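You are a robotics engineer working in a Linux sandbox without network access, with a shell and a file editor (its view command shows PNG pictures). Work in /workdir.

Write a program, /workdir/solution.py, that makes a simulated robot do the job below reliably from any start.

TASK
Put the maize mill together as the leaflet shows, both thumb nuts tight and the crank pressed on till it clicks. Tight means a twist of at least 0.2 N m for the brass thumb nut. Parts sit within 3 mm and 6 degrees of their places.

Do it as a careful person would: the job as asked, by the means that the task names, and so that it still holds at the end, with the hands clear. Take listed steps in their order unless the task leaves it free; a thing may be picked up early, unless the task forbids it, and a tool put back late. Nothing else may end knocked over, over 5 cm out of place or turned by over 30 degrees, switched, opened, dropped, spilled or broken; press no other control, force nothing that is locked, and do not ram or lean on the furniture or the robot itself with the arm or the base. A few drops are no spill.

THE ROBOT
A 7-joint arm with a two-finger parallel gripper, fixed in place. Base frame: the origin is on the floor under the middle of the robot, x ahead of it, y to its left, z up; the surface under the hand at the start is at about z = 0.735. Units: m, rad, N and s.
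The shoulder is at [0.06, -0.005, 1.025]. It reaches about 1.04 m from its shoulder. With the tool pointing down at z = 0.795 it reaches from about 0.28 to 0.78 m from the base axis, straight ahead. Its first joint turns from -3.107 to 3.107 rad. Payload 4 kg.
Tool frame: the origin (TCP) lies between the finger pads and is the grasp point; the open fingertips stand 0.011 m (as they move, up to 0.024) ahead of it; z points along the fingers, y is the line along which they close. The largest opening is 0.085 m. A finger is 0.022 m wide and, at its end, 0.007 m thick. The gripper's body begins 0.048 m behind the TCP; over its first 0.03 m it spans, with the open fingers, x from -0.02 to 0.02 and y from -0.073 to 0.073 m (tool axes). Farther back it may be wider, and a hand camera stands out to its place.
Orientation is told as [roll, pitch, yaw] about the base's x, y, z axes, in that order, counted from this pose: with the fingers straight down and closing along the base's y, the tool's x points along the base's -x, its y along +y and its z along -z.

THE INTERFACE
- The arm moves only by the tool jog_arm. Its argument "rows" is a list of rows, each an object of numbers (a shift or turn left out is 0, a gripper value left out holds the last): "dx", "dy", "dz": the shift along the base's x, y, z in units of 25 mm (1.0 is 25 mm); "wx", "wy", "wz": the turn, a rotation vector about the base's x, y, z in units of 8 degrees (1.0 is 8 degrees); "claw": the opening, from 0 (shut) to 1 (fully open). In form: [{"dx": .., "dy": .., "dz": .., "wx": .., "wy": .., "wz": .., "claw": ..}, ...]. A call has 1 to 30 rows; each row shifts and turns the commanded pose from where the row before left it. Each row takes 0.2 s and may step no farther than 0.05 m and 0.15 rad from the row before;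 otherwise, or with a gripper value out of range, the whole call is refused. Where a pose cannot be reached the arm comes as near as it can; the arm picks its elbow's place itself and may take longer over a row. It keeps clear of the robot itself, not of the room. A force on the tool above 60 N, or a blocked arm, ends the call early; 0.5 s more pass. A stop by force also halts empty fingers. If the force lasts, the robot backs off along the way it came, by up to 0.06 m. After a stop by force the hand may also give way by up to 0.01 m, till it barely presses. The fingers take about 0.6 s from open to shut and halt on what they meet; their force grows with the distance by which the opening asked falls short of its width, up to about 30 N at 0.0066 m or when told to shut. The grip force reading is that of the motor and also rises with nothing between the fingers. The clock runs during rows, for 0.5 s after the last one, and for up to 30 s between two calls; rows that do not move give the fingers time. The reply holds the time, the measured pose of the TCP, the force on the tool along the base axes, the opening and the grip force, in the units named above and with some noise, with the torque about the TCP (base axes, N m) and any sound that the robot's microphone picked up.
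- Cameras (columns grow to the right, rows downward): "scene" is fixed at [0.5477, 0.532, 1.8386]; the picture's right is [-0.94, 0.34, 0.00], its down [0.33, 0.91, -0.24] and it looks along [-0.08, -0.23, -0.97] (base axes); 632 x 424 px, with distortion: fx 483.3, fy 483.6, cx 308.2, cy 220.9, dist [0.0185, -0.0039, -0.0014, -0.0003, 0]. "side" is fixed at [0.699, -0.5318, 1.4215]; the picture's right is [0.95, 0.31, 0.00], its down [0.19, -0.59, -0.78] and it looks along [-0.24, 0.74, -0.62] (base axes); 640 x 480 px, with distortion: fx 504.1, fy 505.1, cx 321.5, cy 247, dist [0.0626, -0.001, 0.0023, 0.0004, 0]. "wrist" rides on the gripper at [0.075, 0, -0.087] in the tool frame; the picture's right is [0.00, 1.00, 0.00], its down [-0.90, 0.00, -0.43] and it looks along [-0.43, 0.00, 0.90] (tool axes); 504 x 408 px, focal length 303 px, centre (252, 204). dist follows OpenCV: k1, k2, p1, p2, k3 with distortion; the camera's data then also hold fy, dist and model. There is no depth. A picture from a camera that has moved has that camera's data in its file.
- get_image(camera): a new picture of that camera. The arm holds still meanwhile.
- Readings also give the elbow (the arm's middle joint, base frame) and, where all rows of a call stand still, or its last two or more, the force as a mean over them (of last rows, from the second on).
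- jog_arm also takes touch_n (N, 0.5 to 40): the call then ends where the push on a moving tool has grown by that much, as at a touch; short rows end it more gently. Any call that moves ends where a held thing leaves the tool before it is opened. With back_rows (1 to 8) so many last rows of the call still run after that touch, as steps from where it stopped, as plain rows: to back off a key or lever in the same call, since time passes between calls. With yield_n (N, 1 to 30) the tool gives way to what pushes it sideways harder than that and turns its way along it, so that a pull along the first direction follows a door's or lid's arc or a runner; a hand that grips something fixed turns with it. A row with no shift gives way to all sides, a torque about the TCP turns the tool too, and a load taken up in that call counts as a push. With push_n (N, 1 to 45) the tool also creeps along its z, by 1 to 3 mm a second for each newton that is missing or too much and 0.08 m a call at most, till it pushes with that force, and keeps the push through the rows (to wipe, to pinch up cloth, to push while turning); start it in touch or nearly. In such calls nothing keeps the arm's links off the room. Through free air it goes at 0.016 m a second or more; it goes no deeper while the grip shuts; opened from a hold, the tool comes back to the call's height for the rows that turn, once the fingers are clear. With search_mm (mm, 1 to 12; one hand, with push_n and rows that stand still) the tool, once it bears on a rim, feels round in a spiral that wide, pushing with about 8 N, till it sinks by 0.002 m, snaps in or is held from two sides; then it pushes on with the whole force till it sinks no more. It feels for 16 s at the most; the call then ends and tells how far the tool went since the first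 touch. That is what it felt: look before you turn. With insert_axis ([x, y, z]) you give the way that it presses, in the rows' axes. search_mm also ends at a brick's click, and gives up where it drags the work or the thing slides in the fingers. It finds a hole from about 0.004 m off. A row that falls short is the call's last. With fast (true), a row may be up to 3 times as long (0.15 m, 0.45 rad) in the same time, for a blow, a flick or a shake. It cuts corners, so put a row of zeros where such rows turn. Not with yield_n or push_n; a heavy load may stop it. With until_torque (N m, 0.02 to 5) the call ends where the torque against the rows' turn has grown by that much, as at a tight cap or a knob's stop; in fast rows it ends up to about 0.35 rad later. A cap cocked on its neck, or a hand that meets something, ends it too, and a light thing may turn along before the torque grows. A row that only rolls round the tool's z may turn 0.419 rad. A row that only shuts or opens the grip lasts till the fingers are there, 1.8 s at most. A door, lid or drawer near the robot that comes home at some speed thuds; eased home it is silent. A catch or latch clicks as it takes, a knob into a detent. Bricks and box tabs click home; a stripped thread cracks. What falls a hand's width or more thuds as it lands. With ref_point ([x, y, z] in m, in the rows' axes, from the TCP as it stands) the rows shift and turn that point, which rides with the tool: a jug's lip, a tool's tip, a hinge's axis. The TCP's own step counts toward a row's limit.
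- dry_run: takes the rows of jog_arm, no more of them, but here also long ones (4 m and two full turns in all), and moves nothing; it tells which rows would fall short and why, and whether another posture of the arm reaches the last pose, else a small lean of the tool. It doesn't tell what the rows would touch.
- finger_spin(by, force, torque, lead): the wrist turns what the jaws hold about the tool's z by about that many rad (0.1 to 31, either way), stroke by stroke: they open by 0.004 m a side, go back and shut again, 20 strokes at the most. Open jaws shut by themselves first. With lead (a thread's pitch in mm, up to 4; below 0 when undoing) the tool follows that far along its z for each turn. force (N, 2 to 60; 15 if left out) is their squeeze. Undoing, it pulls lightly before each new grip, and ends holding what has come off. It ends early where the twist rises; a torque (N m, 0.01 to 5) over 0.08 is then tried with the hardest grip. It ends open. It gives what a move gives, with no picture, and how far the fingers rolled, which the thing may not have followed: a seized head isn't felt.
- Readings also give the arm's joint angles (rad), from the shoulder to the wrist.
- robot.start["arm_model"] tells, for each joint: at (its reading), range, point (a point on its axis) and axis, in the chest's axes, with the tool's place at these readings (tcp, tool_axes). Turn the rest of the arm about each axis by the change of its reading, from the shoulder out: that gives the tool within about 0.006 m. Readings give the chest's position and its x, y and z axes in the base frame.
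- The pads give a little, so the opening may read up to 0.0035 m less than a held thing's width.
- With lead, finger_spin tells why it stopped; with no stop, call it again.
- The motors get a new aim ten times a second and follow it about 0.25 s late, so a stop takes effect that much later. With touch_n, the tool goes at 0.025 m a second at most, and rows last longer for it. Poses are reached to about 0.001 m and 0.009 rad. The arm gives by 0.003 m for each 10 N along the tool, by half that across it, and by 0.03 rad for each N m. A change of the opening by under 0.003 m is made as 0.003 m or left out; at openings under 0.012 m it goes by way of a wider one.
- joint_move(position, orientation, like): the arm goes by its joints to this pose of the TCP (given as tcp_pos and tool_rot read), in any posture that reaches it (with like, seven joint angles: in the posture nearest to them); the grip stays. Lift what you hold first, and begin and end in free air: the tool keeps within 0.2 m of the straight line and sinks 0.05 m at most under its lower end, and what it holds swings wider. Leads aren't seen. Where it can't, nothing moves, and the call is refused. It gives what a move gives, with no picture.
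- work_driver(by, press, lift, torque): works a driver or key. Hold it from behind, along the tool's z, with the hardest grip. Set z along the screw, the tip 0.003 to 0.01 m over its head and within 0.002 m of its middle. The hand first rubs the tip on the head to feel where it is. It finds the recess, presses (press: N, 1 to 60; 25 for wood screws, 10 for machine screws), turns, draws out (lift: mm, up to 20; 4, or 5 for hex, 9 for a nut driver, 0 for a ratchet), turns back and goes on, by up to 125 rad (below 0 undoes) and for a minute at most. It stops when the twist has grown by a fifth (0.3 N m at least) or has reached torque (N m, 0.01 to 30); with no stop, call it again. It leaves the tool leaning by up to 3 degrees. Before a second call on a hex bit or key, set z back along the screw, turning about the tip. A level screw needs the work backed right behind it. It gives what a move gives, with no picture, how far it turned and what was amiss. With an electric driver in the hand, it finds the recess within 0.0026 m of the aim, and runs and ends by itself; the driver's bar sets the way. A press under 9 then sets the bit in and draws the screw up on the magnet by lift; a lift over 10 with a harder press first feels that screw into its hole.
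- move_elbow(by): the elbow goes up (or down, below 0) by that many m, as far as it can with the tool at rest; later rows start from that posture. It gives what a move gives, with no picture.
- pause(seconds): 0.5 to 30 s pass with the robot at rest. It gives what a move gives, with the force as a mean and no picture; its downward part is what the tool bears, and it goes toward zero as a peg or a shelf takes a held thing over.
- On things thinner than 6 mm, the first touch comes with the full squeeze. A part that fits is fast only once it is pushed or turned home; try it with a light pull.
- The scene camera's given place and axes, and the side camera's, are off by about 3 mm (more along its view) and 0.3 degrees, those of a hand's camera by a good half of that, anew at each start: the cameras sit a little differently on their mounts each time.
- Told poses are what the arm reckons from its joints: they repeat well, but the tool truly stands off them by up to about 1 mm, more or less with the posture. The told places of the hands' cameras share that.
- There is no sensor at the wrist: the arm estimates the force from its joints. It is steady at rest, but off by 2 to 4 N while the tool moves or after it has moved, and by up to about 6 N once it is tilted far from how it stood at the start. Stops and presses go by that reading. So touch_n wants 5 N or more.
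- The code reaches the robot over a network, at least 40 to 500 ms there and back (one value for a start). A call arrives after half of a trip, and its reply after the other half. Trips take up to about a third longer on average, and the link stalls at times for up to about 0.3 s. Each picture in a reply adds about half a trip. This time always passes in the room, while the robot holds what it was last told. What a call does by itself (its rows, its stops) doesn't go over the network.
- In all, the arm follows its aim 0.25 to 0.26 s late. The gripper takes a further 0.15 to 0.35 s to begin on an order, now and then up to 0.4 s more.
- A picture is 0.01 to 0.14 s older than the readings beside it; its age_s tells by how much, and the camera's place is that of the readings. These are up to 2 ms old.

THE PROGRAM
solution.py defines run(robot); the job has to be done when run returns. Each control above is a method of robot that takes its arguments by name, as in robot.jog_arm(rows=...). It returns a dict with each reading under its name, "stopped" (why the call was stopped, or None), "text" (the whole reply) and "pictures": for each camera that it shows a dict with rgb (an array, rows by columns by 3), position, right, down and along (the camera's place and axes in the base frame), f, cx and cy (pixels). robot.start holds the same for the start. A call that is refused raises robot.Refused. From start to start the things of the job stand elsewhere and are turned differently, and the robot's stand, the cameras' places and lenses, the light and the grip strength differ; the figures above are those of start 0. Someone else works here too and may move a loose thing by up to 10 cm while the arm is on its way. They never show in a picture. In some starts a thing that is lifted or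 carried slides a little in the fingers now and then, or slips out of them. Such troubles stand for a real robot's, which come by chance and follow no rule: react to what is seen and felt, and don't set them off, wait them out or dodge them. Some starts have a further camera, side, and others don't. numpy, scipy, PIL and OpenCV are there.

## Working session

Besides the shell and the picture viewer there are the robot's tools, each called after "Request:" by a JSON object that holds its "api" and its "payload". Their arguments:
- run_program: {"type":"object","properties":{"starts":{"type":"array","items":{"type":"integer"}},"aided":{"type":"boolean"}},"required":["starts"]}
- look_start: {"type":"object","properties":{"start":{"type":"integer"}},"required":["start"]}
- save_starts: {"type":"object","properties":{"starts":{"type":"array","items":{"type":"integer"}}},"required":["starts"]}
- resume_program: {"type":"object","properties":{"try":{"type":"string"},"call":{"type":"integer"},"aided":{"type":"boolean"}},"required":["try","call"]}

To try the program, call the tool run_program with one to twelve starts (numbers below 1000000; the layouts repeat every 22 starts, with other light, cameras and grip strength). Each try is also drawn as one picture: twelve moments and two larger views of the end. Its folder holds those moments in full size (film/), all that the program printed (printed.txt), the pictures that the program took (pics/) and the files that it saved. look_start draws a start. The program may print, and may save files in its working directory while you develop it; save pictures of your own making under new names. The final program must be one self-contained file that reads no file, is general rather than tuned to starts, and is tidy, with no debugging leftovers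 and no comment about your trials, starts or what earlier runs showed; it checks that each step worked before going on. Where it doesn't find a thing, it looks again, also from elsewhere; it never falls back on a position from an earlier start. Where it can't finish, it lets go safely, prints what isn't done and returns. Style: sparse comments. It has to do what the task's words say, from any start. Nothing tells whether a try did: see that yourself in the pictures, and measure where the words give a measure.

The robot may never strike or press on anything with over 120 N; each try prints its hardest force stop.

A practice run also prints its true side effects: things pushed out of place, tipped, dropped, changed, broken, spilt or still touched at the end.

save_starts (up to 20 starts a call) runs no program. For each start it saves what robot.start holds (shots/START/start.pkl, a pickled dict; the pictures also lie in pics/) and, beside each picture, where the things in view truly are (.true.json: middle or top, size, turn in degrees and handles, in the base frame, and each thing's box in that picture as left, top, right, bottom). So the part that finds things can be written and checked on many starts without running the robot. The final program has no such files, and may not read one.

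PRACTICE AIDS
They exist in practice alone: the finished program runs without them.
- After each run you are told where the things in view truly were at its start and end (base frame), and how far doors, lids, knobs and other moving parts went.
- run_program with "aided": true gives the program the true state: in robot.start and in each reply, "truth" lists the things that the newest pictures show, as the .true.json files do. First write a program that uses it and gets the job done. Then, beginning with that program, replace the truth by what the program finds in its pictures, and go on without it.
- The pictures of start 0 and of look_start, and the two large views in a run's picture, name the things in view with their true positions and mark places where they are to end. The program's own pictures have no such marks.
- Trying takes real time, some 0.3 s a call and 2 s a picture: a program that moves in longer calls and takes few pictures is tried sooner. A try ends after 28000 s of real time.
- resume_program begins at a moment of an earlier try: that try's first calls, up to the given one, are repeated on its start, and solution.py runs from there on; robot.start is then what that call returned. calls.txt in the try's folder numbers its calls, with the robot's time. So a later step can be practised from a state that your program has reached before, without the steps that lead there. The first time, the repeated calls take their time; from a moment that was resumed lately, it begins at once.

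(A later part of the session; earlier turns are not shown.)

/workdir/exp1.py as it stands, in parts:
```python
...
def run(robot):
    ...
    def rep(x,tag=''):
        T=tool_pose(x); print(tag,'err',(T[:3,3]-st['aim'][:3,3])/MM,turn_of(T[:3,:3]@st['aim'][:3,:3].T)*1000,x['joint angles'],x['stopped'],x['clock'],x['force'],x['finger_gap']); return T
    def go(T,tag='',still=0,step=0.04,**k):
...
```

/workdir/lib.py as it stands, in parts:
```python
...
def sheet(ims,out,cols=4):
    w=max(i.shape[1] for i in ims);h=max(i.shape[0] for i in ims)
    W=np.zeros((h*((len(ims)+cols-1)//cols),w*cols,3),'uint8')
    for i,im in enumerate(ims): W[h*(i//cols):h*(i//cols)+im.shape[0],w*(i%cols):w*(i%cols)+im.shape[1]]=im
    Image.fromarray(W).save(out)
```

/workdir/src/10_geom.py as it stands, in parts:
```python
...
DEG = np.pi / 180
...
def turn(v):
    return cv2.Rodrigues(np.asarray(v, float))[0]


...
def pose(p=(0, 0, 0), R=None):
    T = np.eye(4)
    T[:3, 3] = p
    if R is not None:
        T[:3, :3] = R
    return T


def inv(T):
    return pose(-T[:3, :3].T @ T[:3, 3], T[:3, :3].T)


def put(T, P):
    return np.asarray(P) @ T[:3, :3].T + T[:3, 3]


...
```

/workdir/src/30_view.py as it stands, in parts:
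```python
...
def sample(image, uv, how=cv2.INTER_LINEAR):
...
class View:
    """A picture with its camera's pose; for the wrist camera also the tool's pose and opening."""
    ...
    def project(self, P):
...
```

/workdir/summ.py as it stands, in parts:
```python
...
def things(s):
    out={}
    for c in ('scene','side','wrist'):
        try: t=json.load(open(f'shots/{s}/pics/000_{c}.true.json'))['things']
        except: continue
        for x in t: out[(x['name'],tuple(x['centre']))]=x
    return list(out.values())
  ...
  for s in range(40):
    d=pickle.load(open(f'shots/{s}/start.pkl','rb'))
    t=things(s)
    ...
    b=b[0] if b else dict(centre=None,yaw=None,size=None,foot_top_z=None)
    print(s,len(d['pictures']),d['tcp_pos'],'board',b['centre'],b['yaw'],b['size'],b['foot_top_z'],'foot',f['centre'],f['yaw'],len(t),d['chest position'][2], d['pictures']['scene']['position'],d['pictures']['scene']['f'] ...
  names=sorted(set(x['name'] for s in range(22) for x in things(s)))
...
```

View /workdir/v/a.png

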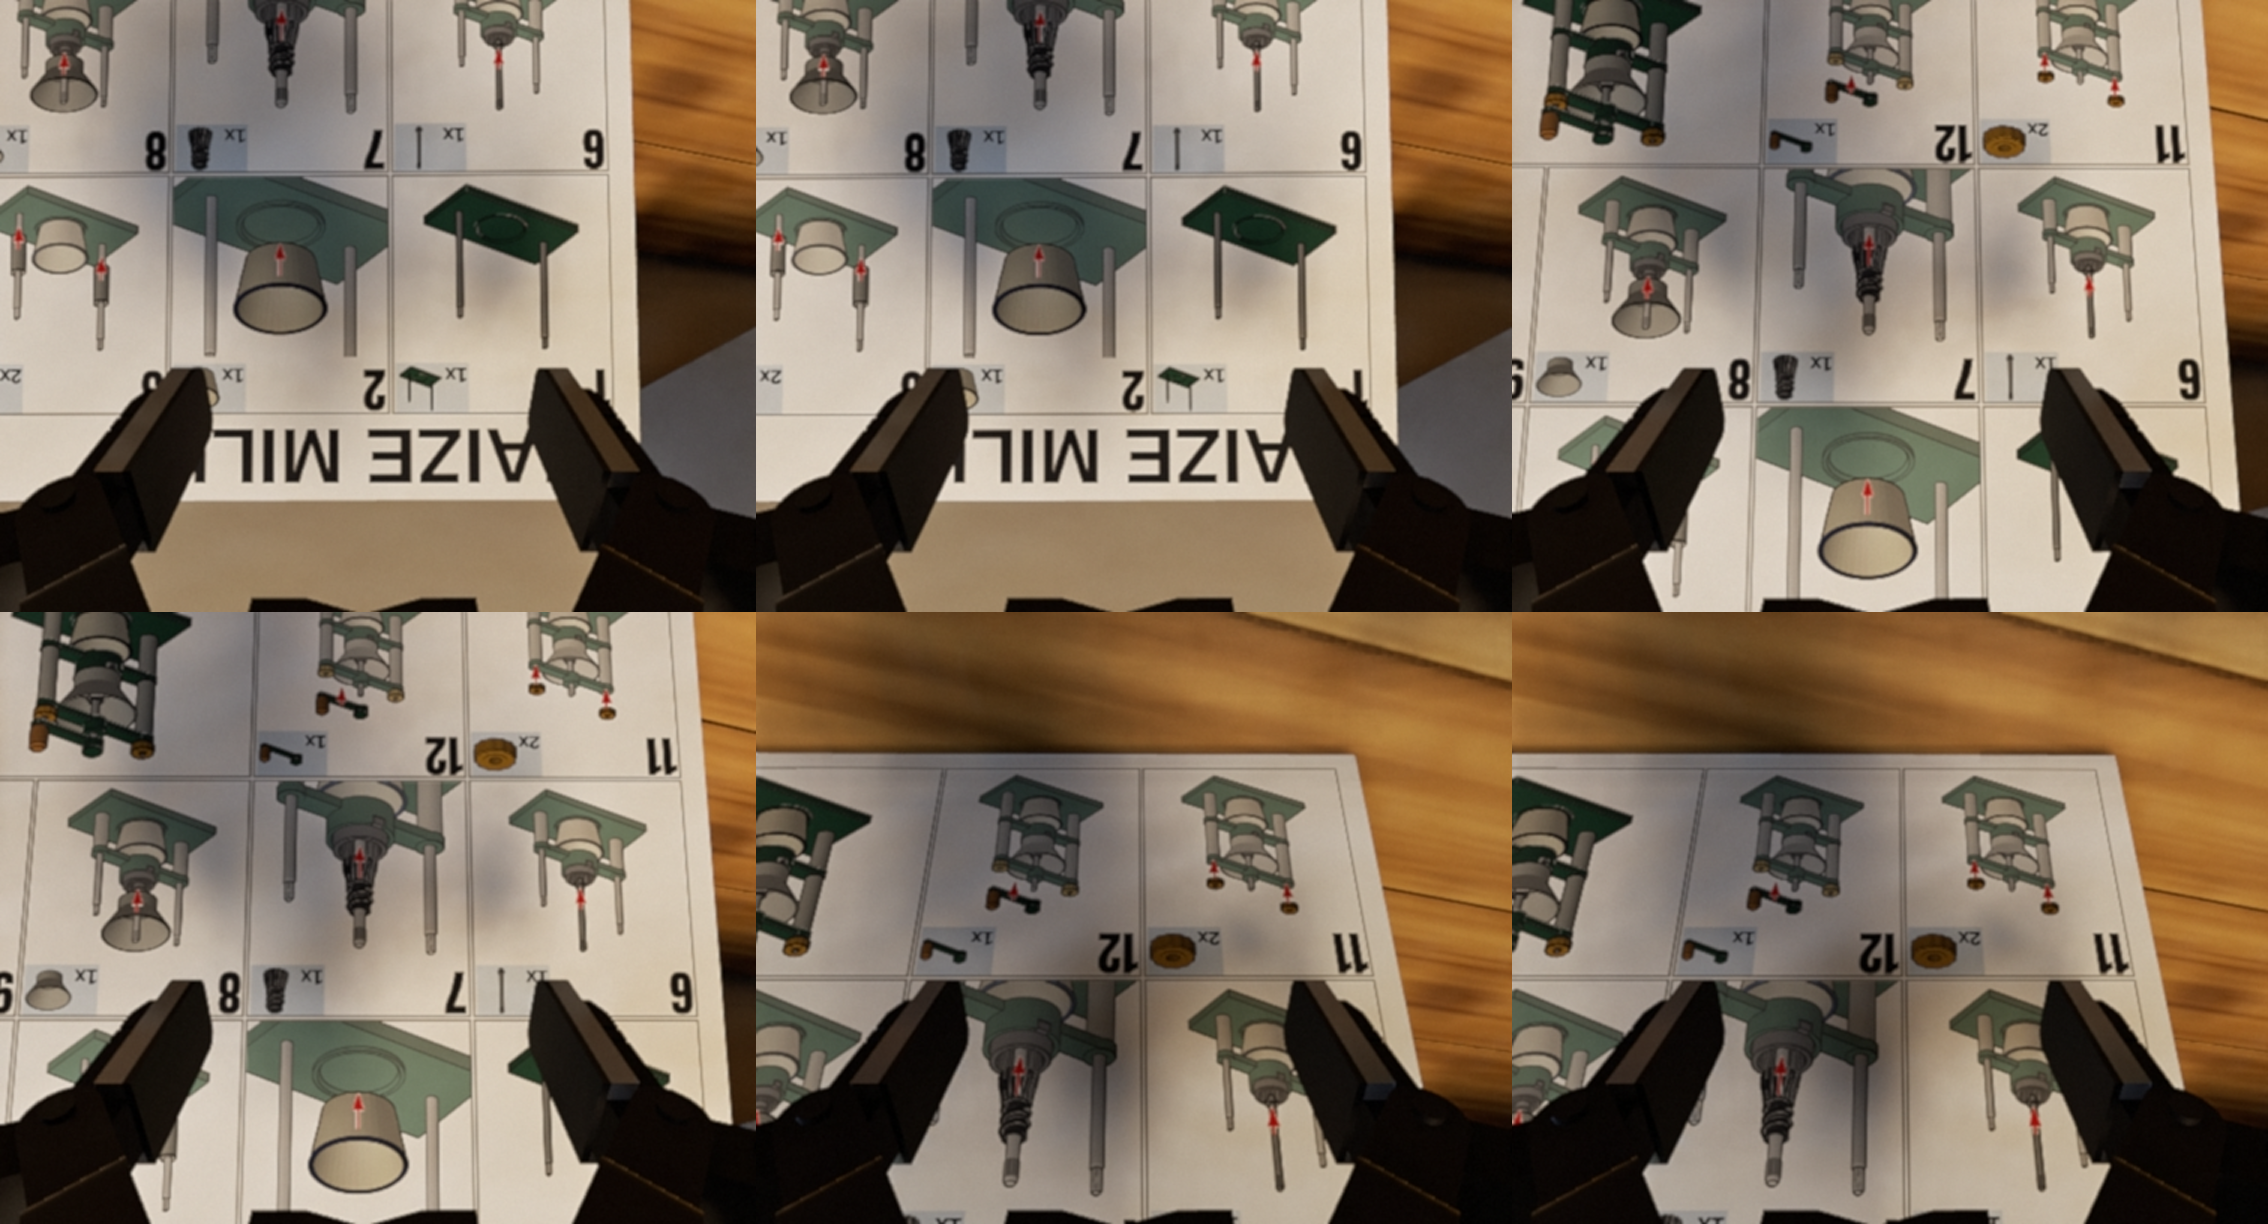

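View /workdir/v/b.png

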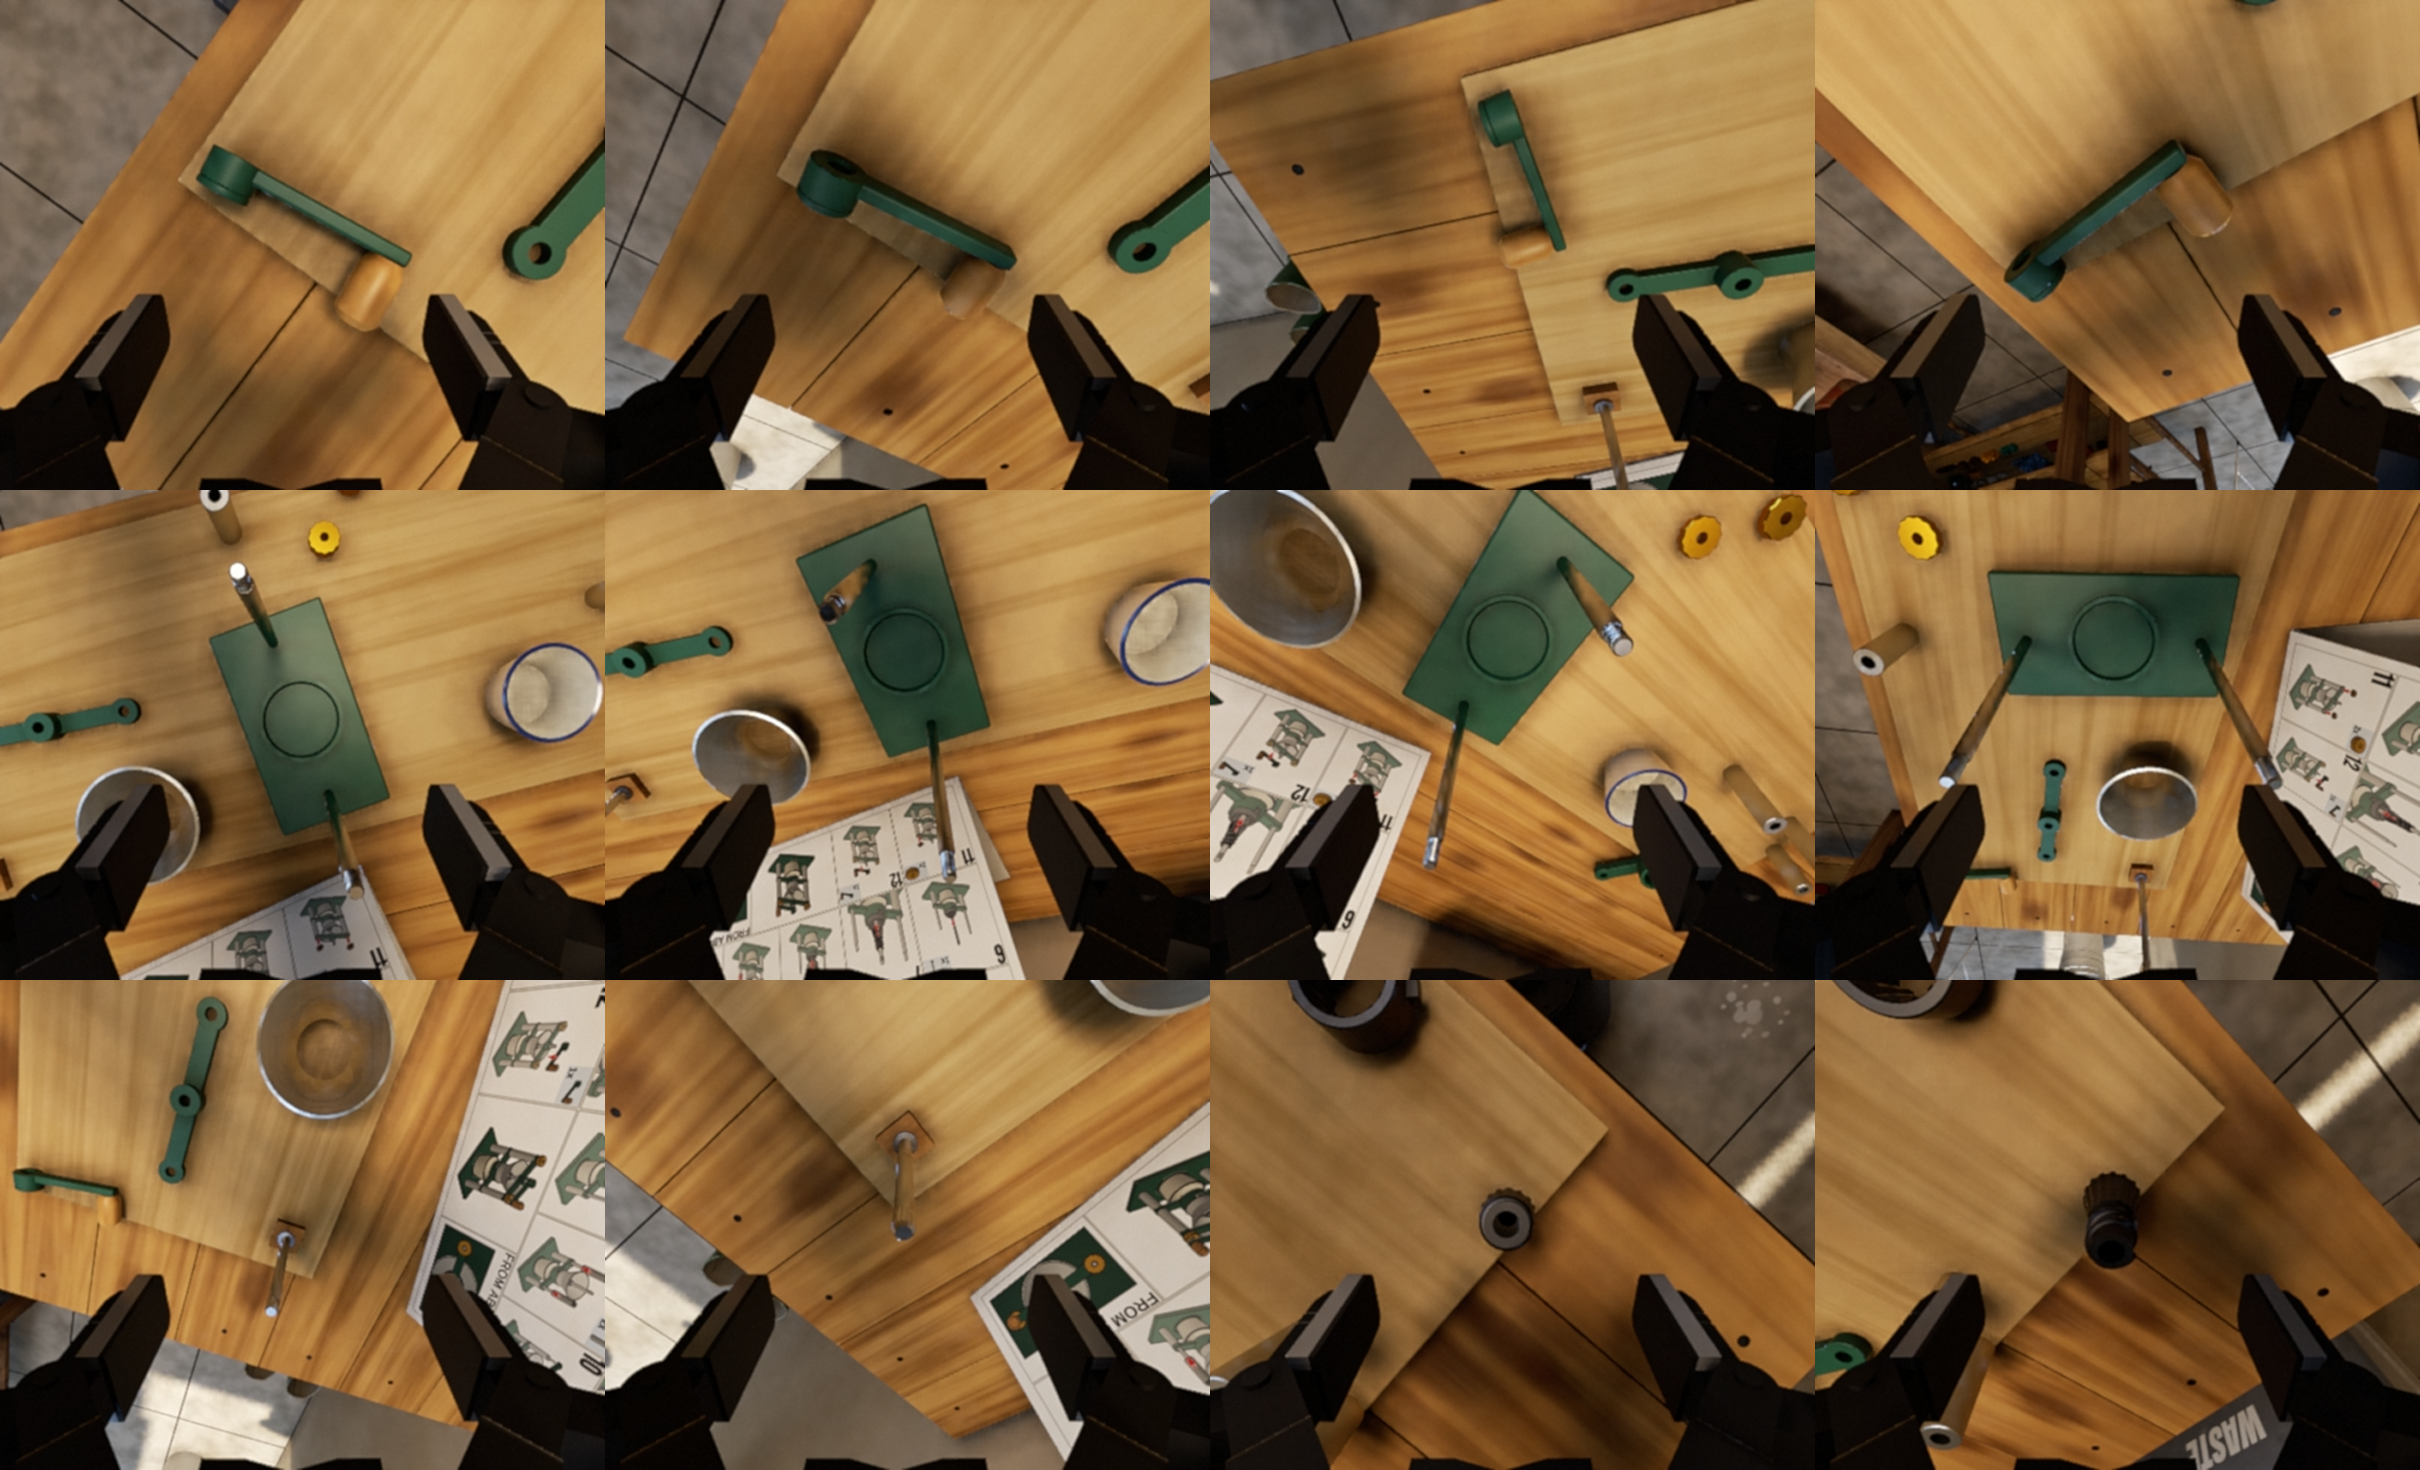

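```bash
cd /workdir && cat > t_top.py <<'E'
from lib import *
from summ import things
ims=[]
for s in range(22):
    t=things(s); b=[x for x in t if 'board' in x['name']][0]; sp=[x for x in t if 'spindle' in x['name']]
    B=pose([*b['centre'][:2],0],turn(Z*b['yaw']*DEG))
    d=pickle.load(open(f'shots/{s}/start.pkl','rb')); v=View(d['pictures']['scene'])
    u,w=np.meshgrid(np.arange(-.65,.65,.0025),np.arange(.55,-.6,-.0025))
    im=sample(v.rgb,v.project(put(B,np.dstack([u,w,0*u+.74]))))
    im=np.ascontiguousarray(im)
    for vv in (.17,.2,.3): cv2.line(im,(0,int((.55-vv)/.0025)),(520,int((.55-vv)/.0025)),(0,255,255),1)
    cv2.putText(im,str(s),(5,30),0,1,(255,0,255),2); ims.append(im)
    print(s,b['centre'],b['yaw'],'base in board',put(inv(B),[0.06,0,0])[:2],'spindle',[put(inv(B),x['centre'])[:2] for x in sp],'cam',put(inv(B),v.eye),d['tcp_pos'],np.round(d['joint angles'],1))
sheet(ims[:12],'v/a.png',4); sheet(ims[12:],'v/b.png',4)
E
python t_top.py
```

```text
0 [0.406, 0.279, 0.745] -45.0 base in board [-0.0474 -0.4419] spindle [array([0.384, 0.128])] cam [-0.0787  0.2791  1.8386] [0.4918, 0.2037, 1.0144] [ 0.1  0.5 -0.6  1.4  0.3  1.3  2.5]
1 [0.538, 0.12, 0.745] -90.0 base in board [ 0.12  -0.478] spindle [array([0.385, 0.125])] cam [0.0608 0.0167 1.9208] [0.5114, -0.1841, 1.0239] [ 0.   0.5  0.7  1.4 -0.3  1.4 -2.5]Traceback (most recent call last):
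  File "/workdir/t_top.py", line 5, in <module>
    t=things(s); b=[x for x in t if 'board' in x['name']][0]; sp=[x for x in t if 'spindle' in x['name']]
                   ~~~~~~~~~~~~~~~~~~~~~~~~~~~~~~~~~~~~~~^^^
IndexError: list index out of range
```

View /workdir/v/a.png

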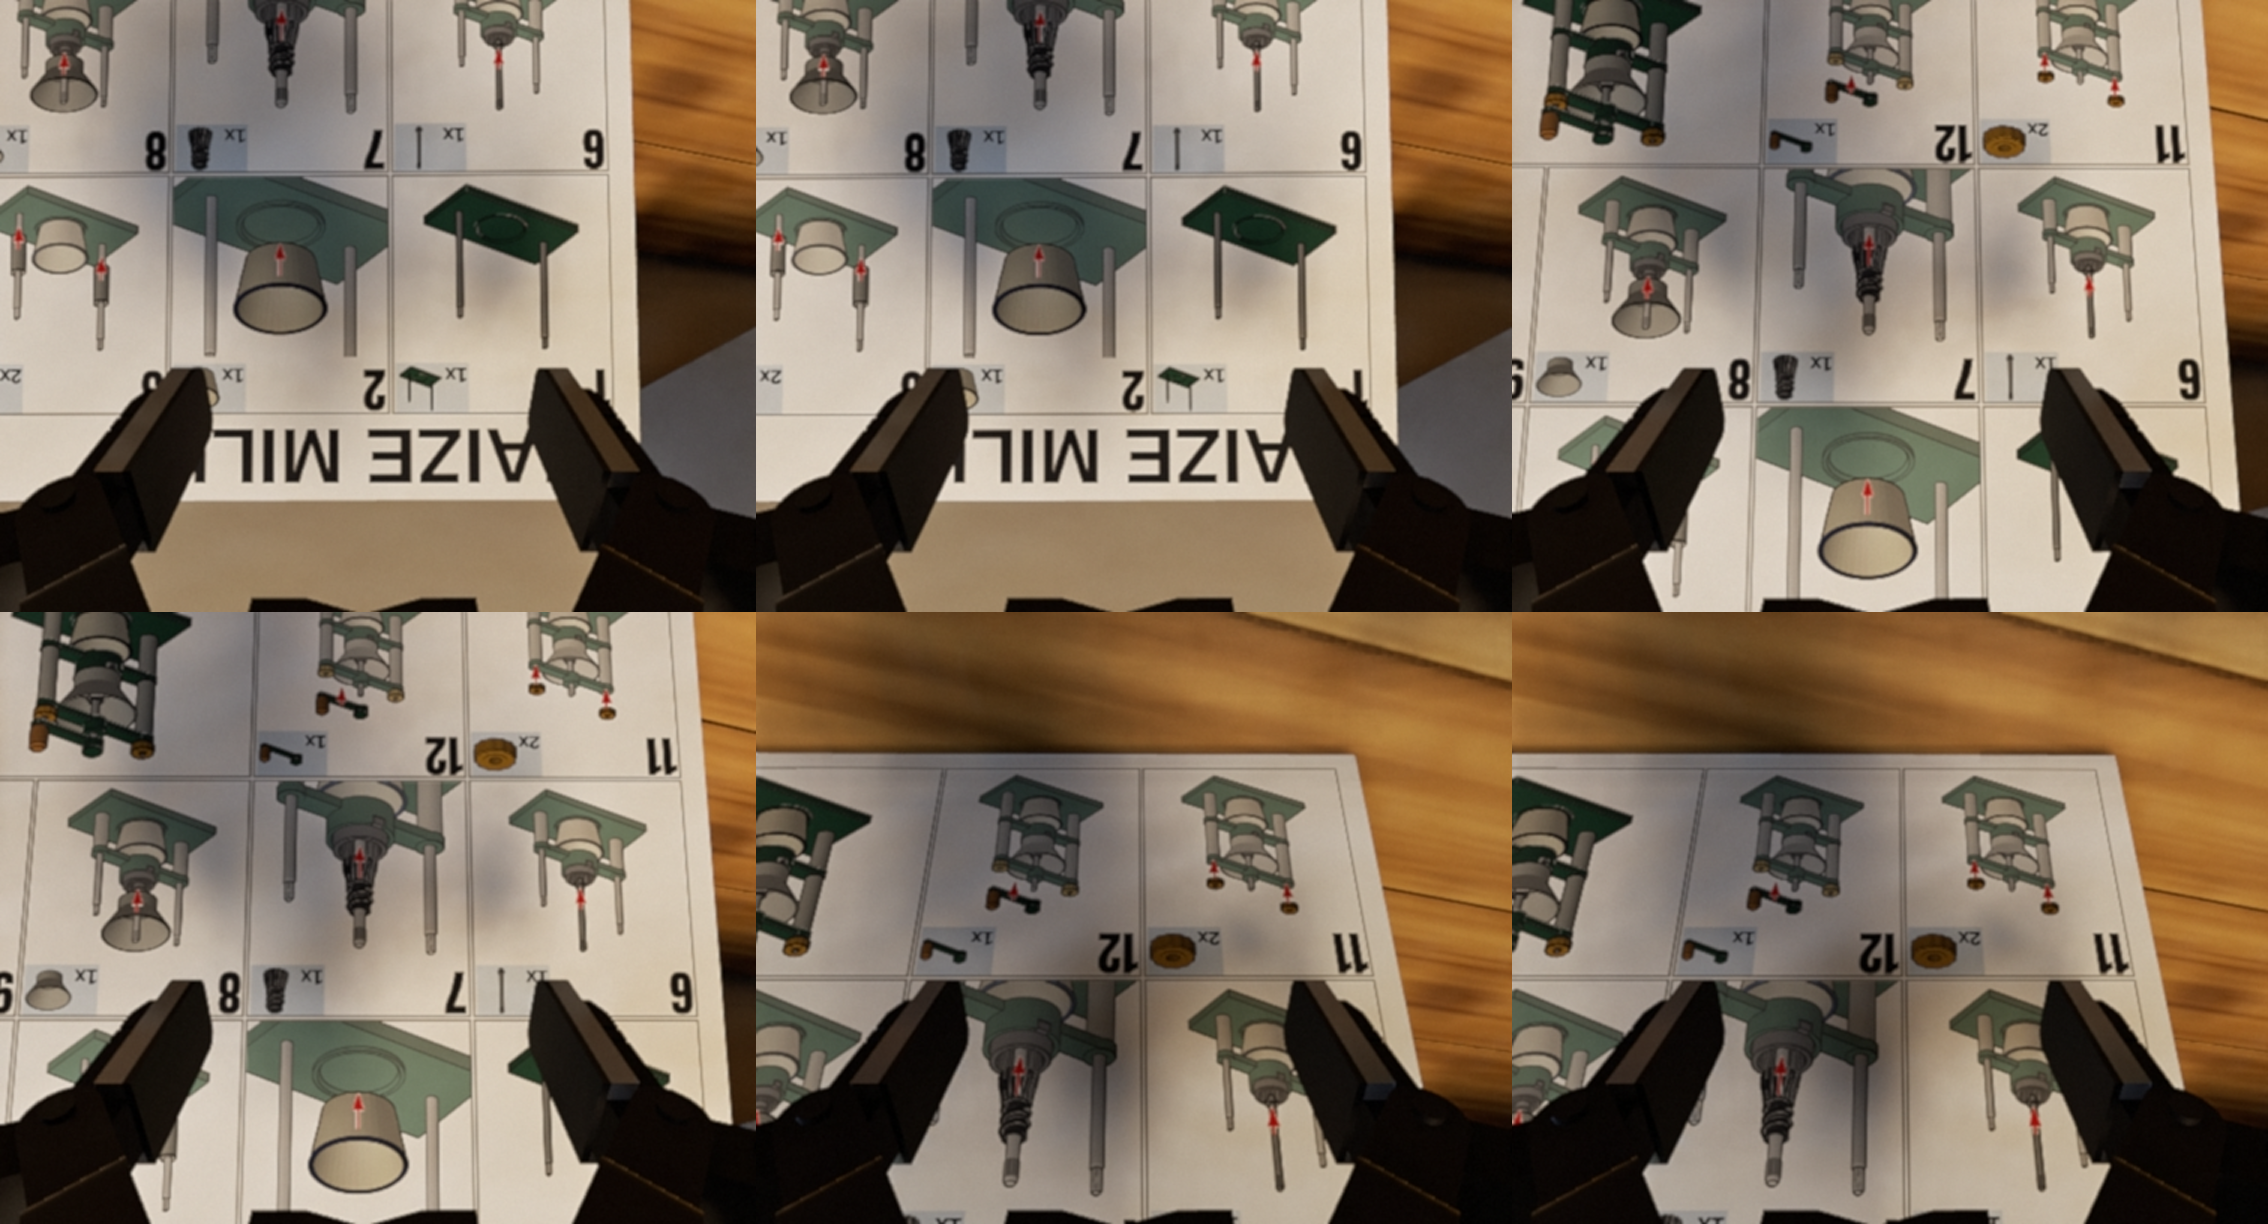

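View /workdir/v/b.png

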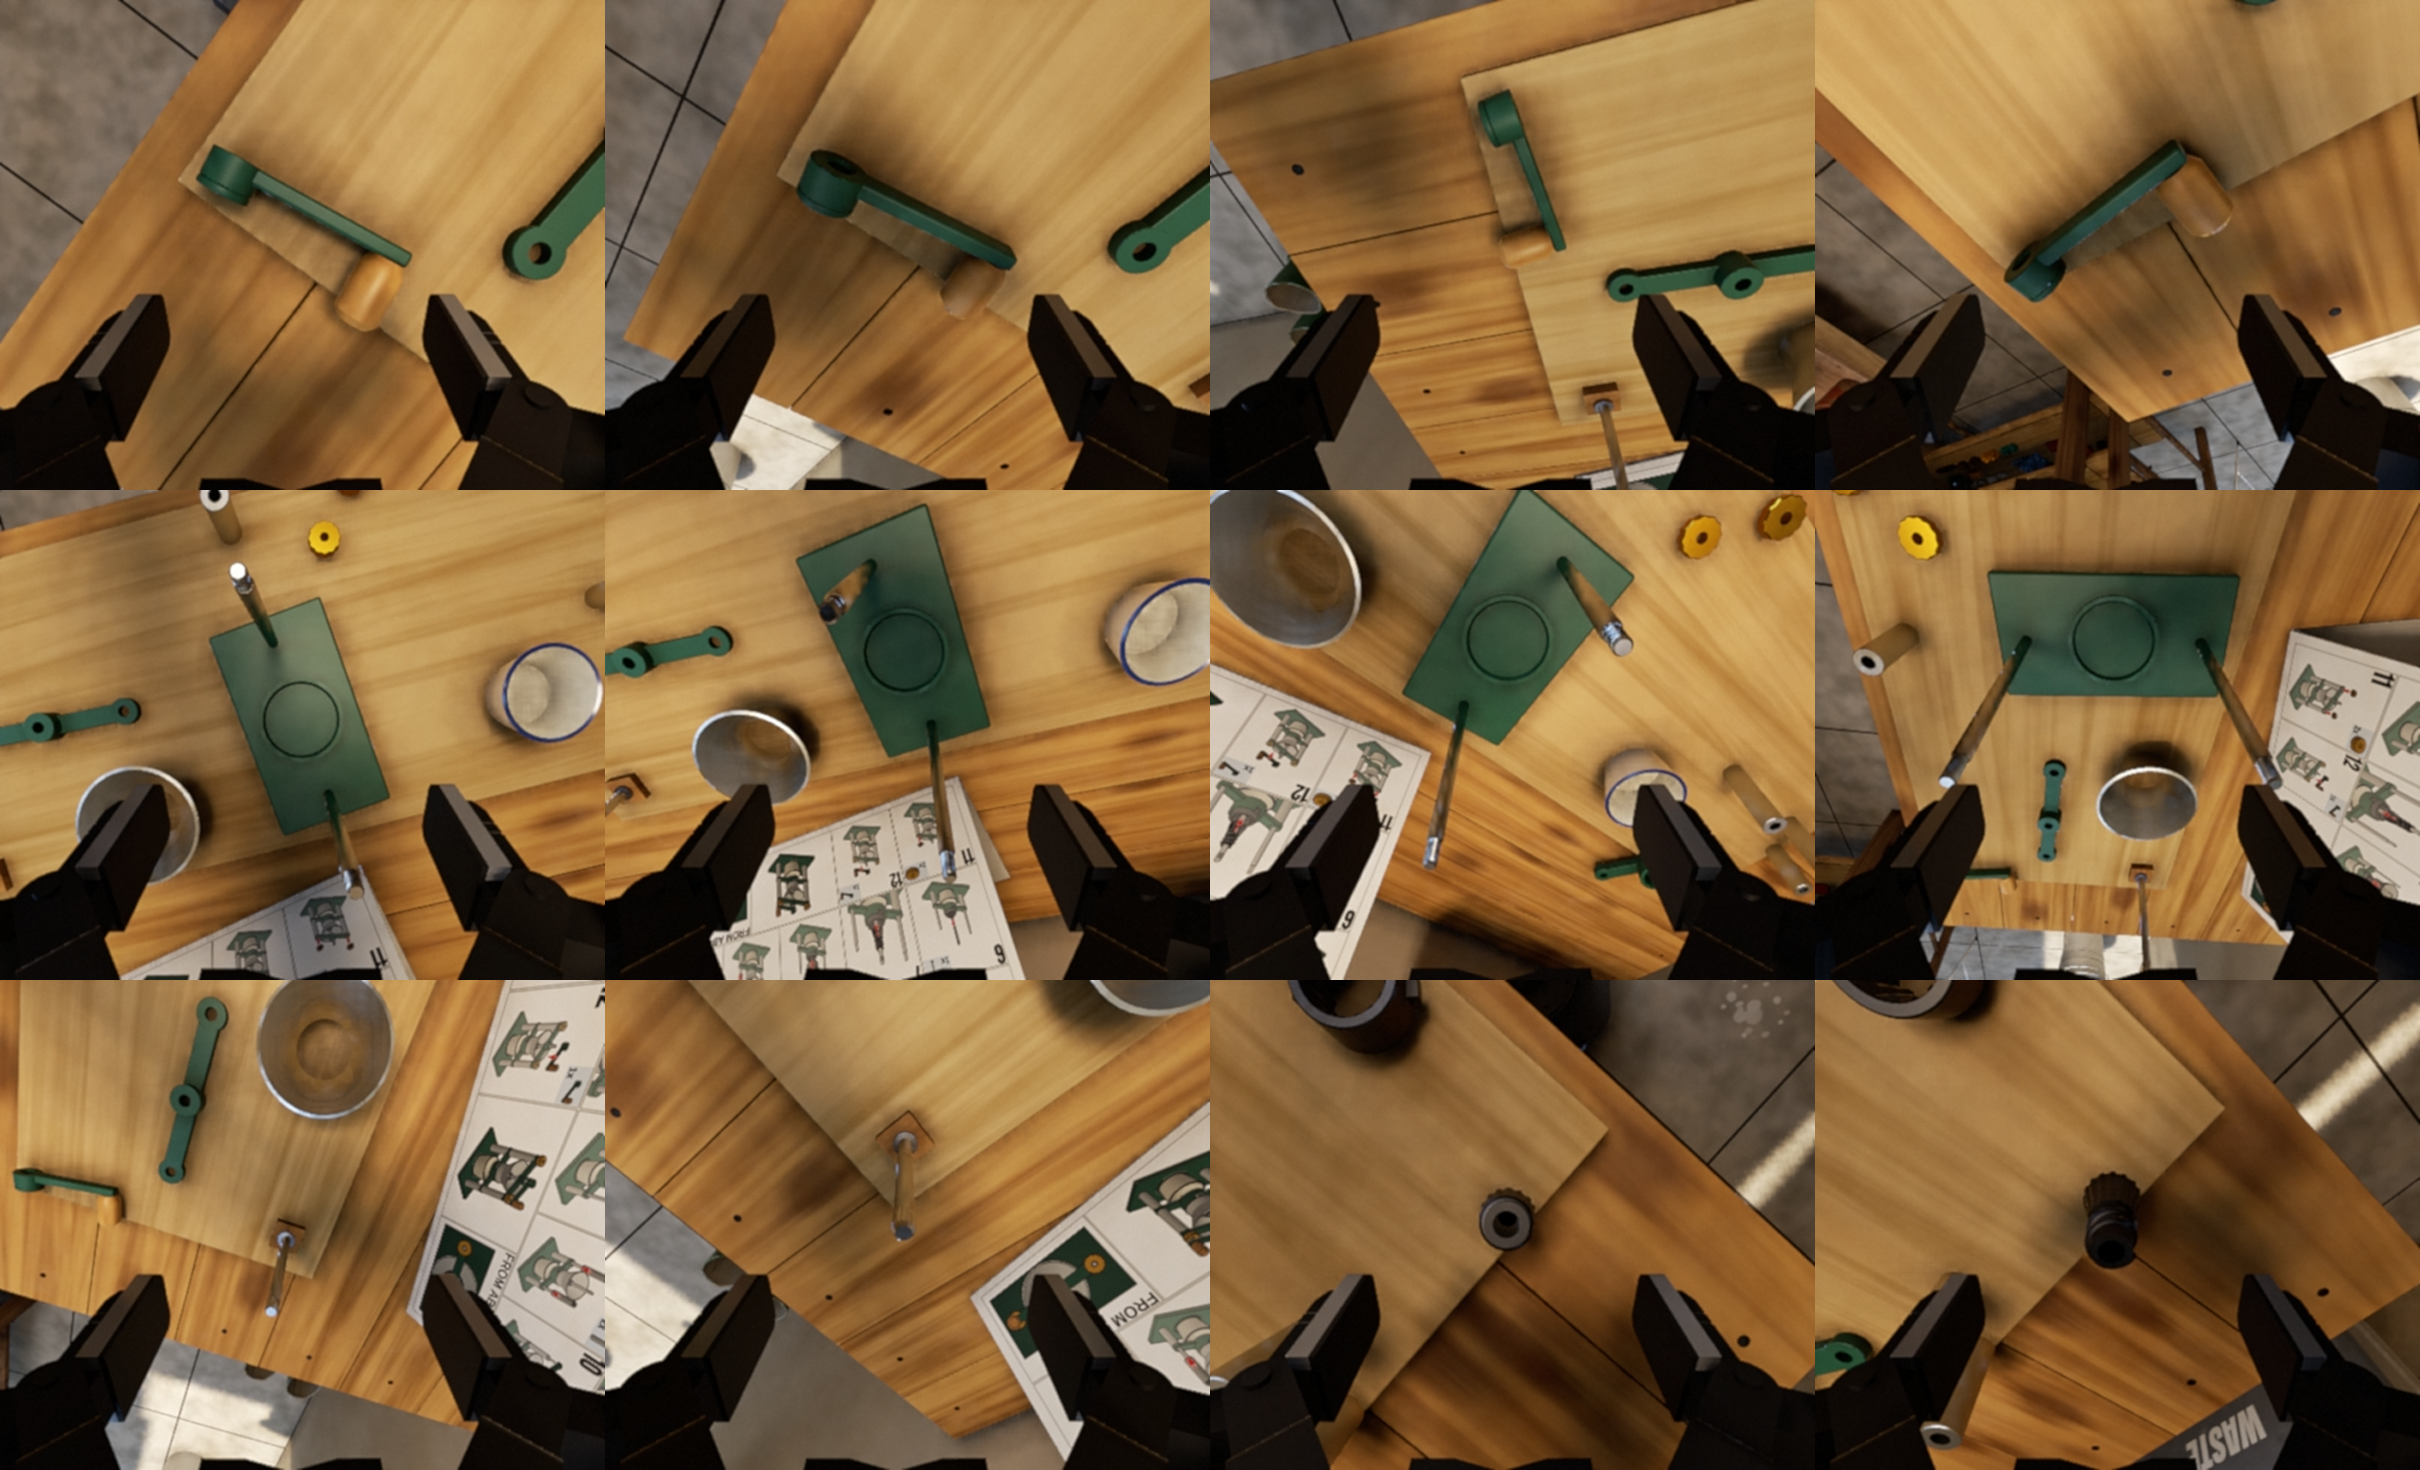

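```bash
cd /workdir && python - <<'E'
import re
s=open('t_top.py').read()
s=s.replace("b=[x for x in t if 'board' in x['name']][0]; sp=[x for x in t if 'spindle' in x['name']]","""sp=[x for x in t if 'spindle' in x['name']]
    b=[x for x in t+(things(s+22) if s<18 else []) if 'board' in x['name']]
    b=b[0] if b else dict(yaw=sp[0]['yaw'],centre=np.array(sp[0]['centre'])-turn(Z*sp[0]['yaw']*DEG)@[.385,.125,0])""")
s=s.replace(",d['tcp_pos'],np.round(d['joint angles'],1))",".round(2))")
open('t_top.py','w').write(s)
E
python t_top.py
```

```text
0 [0.406, 0.279, 0.745] -45.0 base in board [-0.0474 -0.4419] spindle [array([0.384, 0.128])] cam [-0.08  0.28  1.84]
1 [0.538, 0.12, 0.745] -90.0 base in board [ 0.12  -0.478] spindle [array([0.385, 0.125])] cam [0.06 0.02 1.92]
2 [0.3314 0.4298 0.813 ] -45.0 base in board [ 0.1121 -0.4958] spindle [array([0.385, 0.125])] cam [-0.06 -0.16  1.91]
3 [0.598, 0.055, 0.745] -91.0 base in board [ 0.0644 -0.537 ] spindle [array([0.3859, 0.1248])] cam [ 0.1  -0.22  1.87]
4 [0.402, 0.43, 0.745] -45.0 base in board [ 0.0622 -0.5459] spindle [array([0.3847, 0.1245])] cam [ 0.07 -0.02  1.86]
5 [0.542, -0.032, 0.745] -91.0 base in board [-0.0236 -0.4825] spindle [array([0.3849, 0.1217])] cam [-0.09 -0.    1.89]
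6 [0.538, 0.02, 0.745] -90.0 base in board [ 0.02  -0.478] spindle [array([0.385, 0.125])] cam [-0.2  -0.31  1.83]
7 [0.382, 0.37, 0.745] -45.0 base in board [ 0.0339 -0.4893] spindle [array([0.3861, 0.123 ])] cam [ 0.13 -0.22  1.88]
8 [0.428, 0.404, 0.745] -45.0 base in board [ 0.0255 -0.5459] spindle [array([0.3861, 0.1216])] cam [-0.2  -0.36  1.85]
9 [0.447, 0.403, 0.745] -45.0 base in board [ 0.0113 -0.5586] spindle [array([0.384 , 0.1266])] cam [-0.04  0.07  1.9 ]
10 [0.4374 0.3948 0.813 ] -45.0 base in board [ 0.0124 -0.546 ] spindle [array([0.385, 0.125])] cam [-0.06 -0.37  1.78]
11 [0.433, 0.463, 0.745] -44.0 base in board [ 0.0533 -0.5922] spindle [array([0.3848, 0.1269])] cam [ 0.03 -0.24  1.84]
12 [0.359, -0.331, 0.745] -135.0 base in board [-0.0226 -0.4455] spindle [array([0.3854, 0.1252])] cam [-0.18 -0.4   1.84]
13 [0.38, 0.383, 0.745] -44.0 base in board [ 0.0359 -0.4978] spindle [array([0.3862, 0.1227])] cam [ 0.1  -0.3   1.87]
14 [0.32, -0.488, 0.745] -180.0 base in board [ 0.26  -0.488] spindle [array([0.385, 0.125])] cam [-0.09 -0.19  1.87]
15 [0.366, 0.324, 0.745] -45.0 base in board [ 0.0127 -0.4455] spindle [array([0.3854, 0.1252])] cam [0.06 0.   1.9 ]
16 [0.534, 0.016, 0.745] -91.0 base in board [ 0.0243 -0.4736] spindle [array([0.3838, 0.1267])] cam [-0.38 -0.22  1.84]
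17 [0.603 0.071 0.813] -90.0 base in board [ 0.071 -0.543] spindle [array([0.385, 0.125])] cam [-0.12 -0.37  1.83]
18 [0.588 0.07  0.813] -90.0 base in board [ 0.07  -0.528] spindle [array([0.385, 0.125])] cam [ 0.02 -0.36  1.86]
19 [0.472, 0.359, 0.745] -45.0 base in board [-0.0375 -0.5452] spindle [array([0.3847, 0.1259])] cam [-0.05  0.04  1.88]
20 [0.2954 0.4658 0.813 ] -45.0 base in board [ 0.163  -0.4958] spindle [array([0.385, 0.125])] cam [ 0.07 -0.42  1.84]
21 [0.366, 0.395, 0.745] -45.0 base in board [ 0.0629 -0.4957] spindle [array([0.3854, 0.1252])] cam [-0.05 -0.28  1.91]
```

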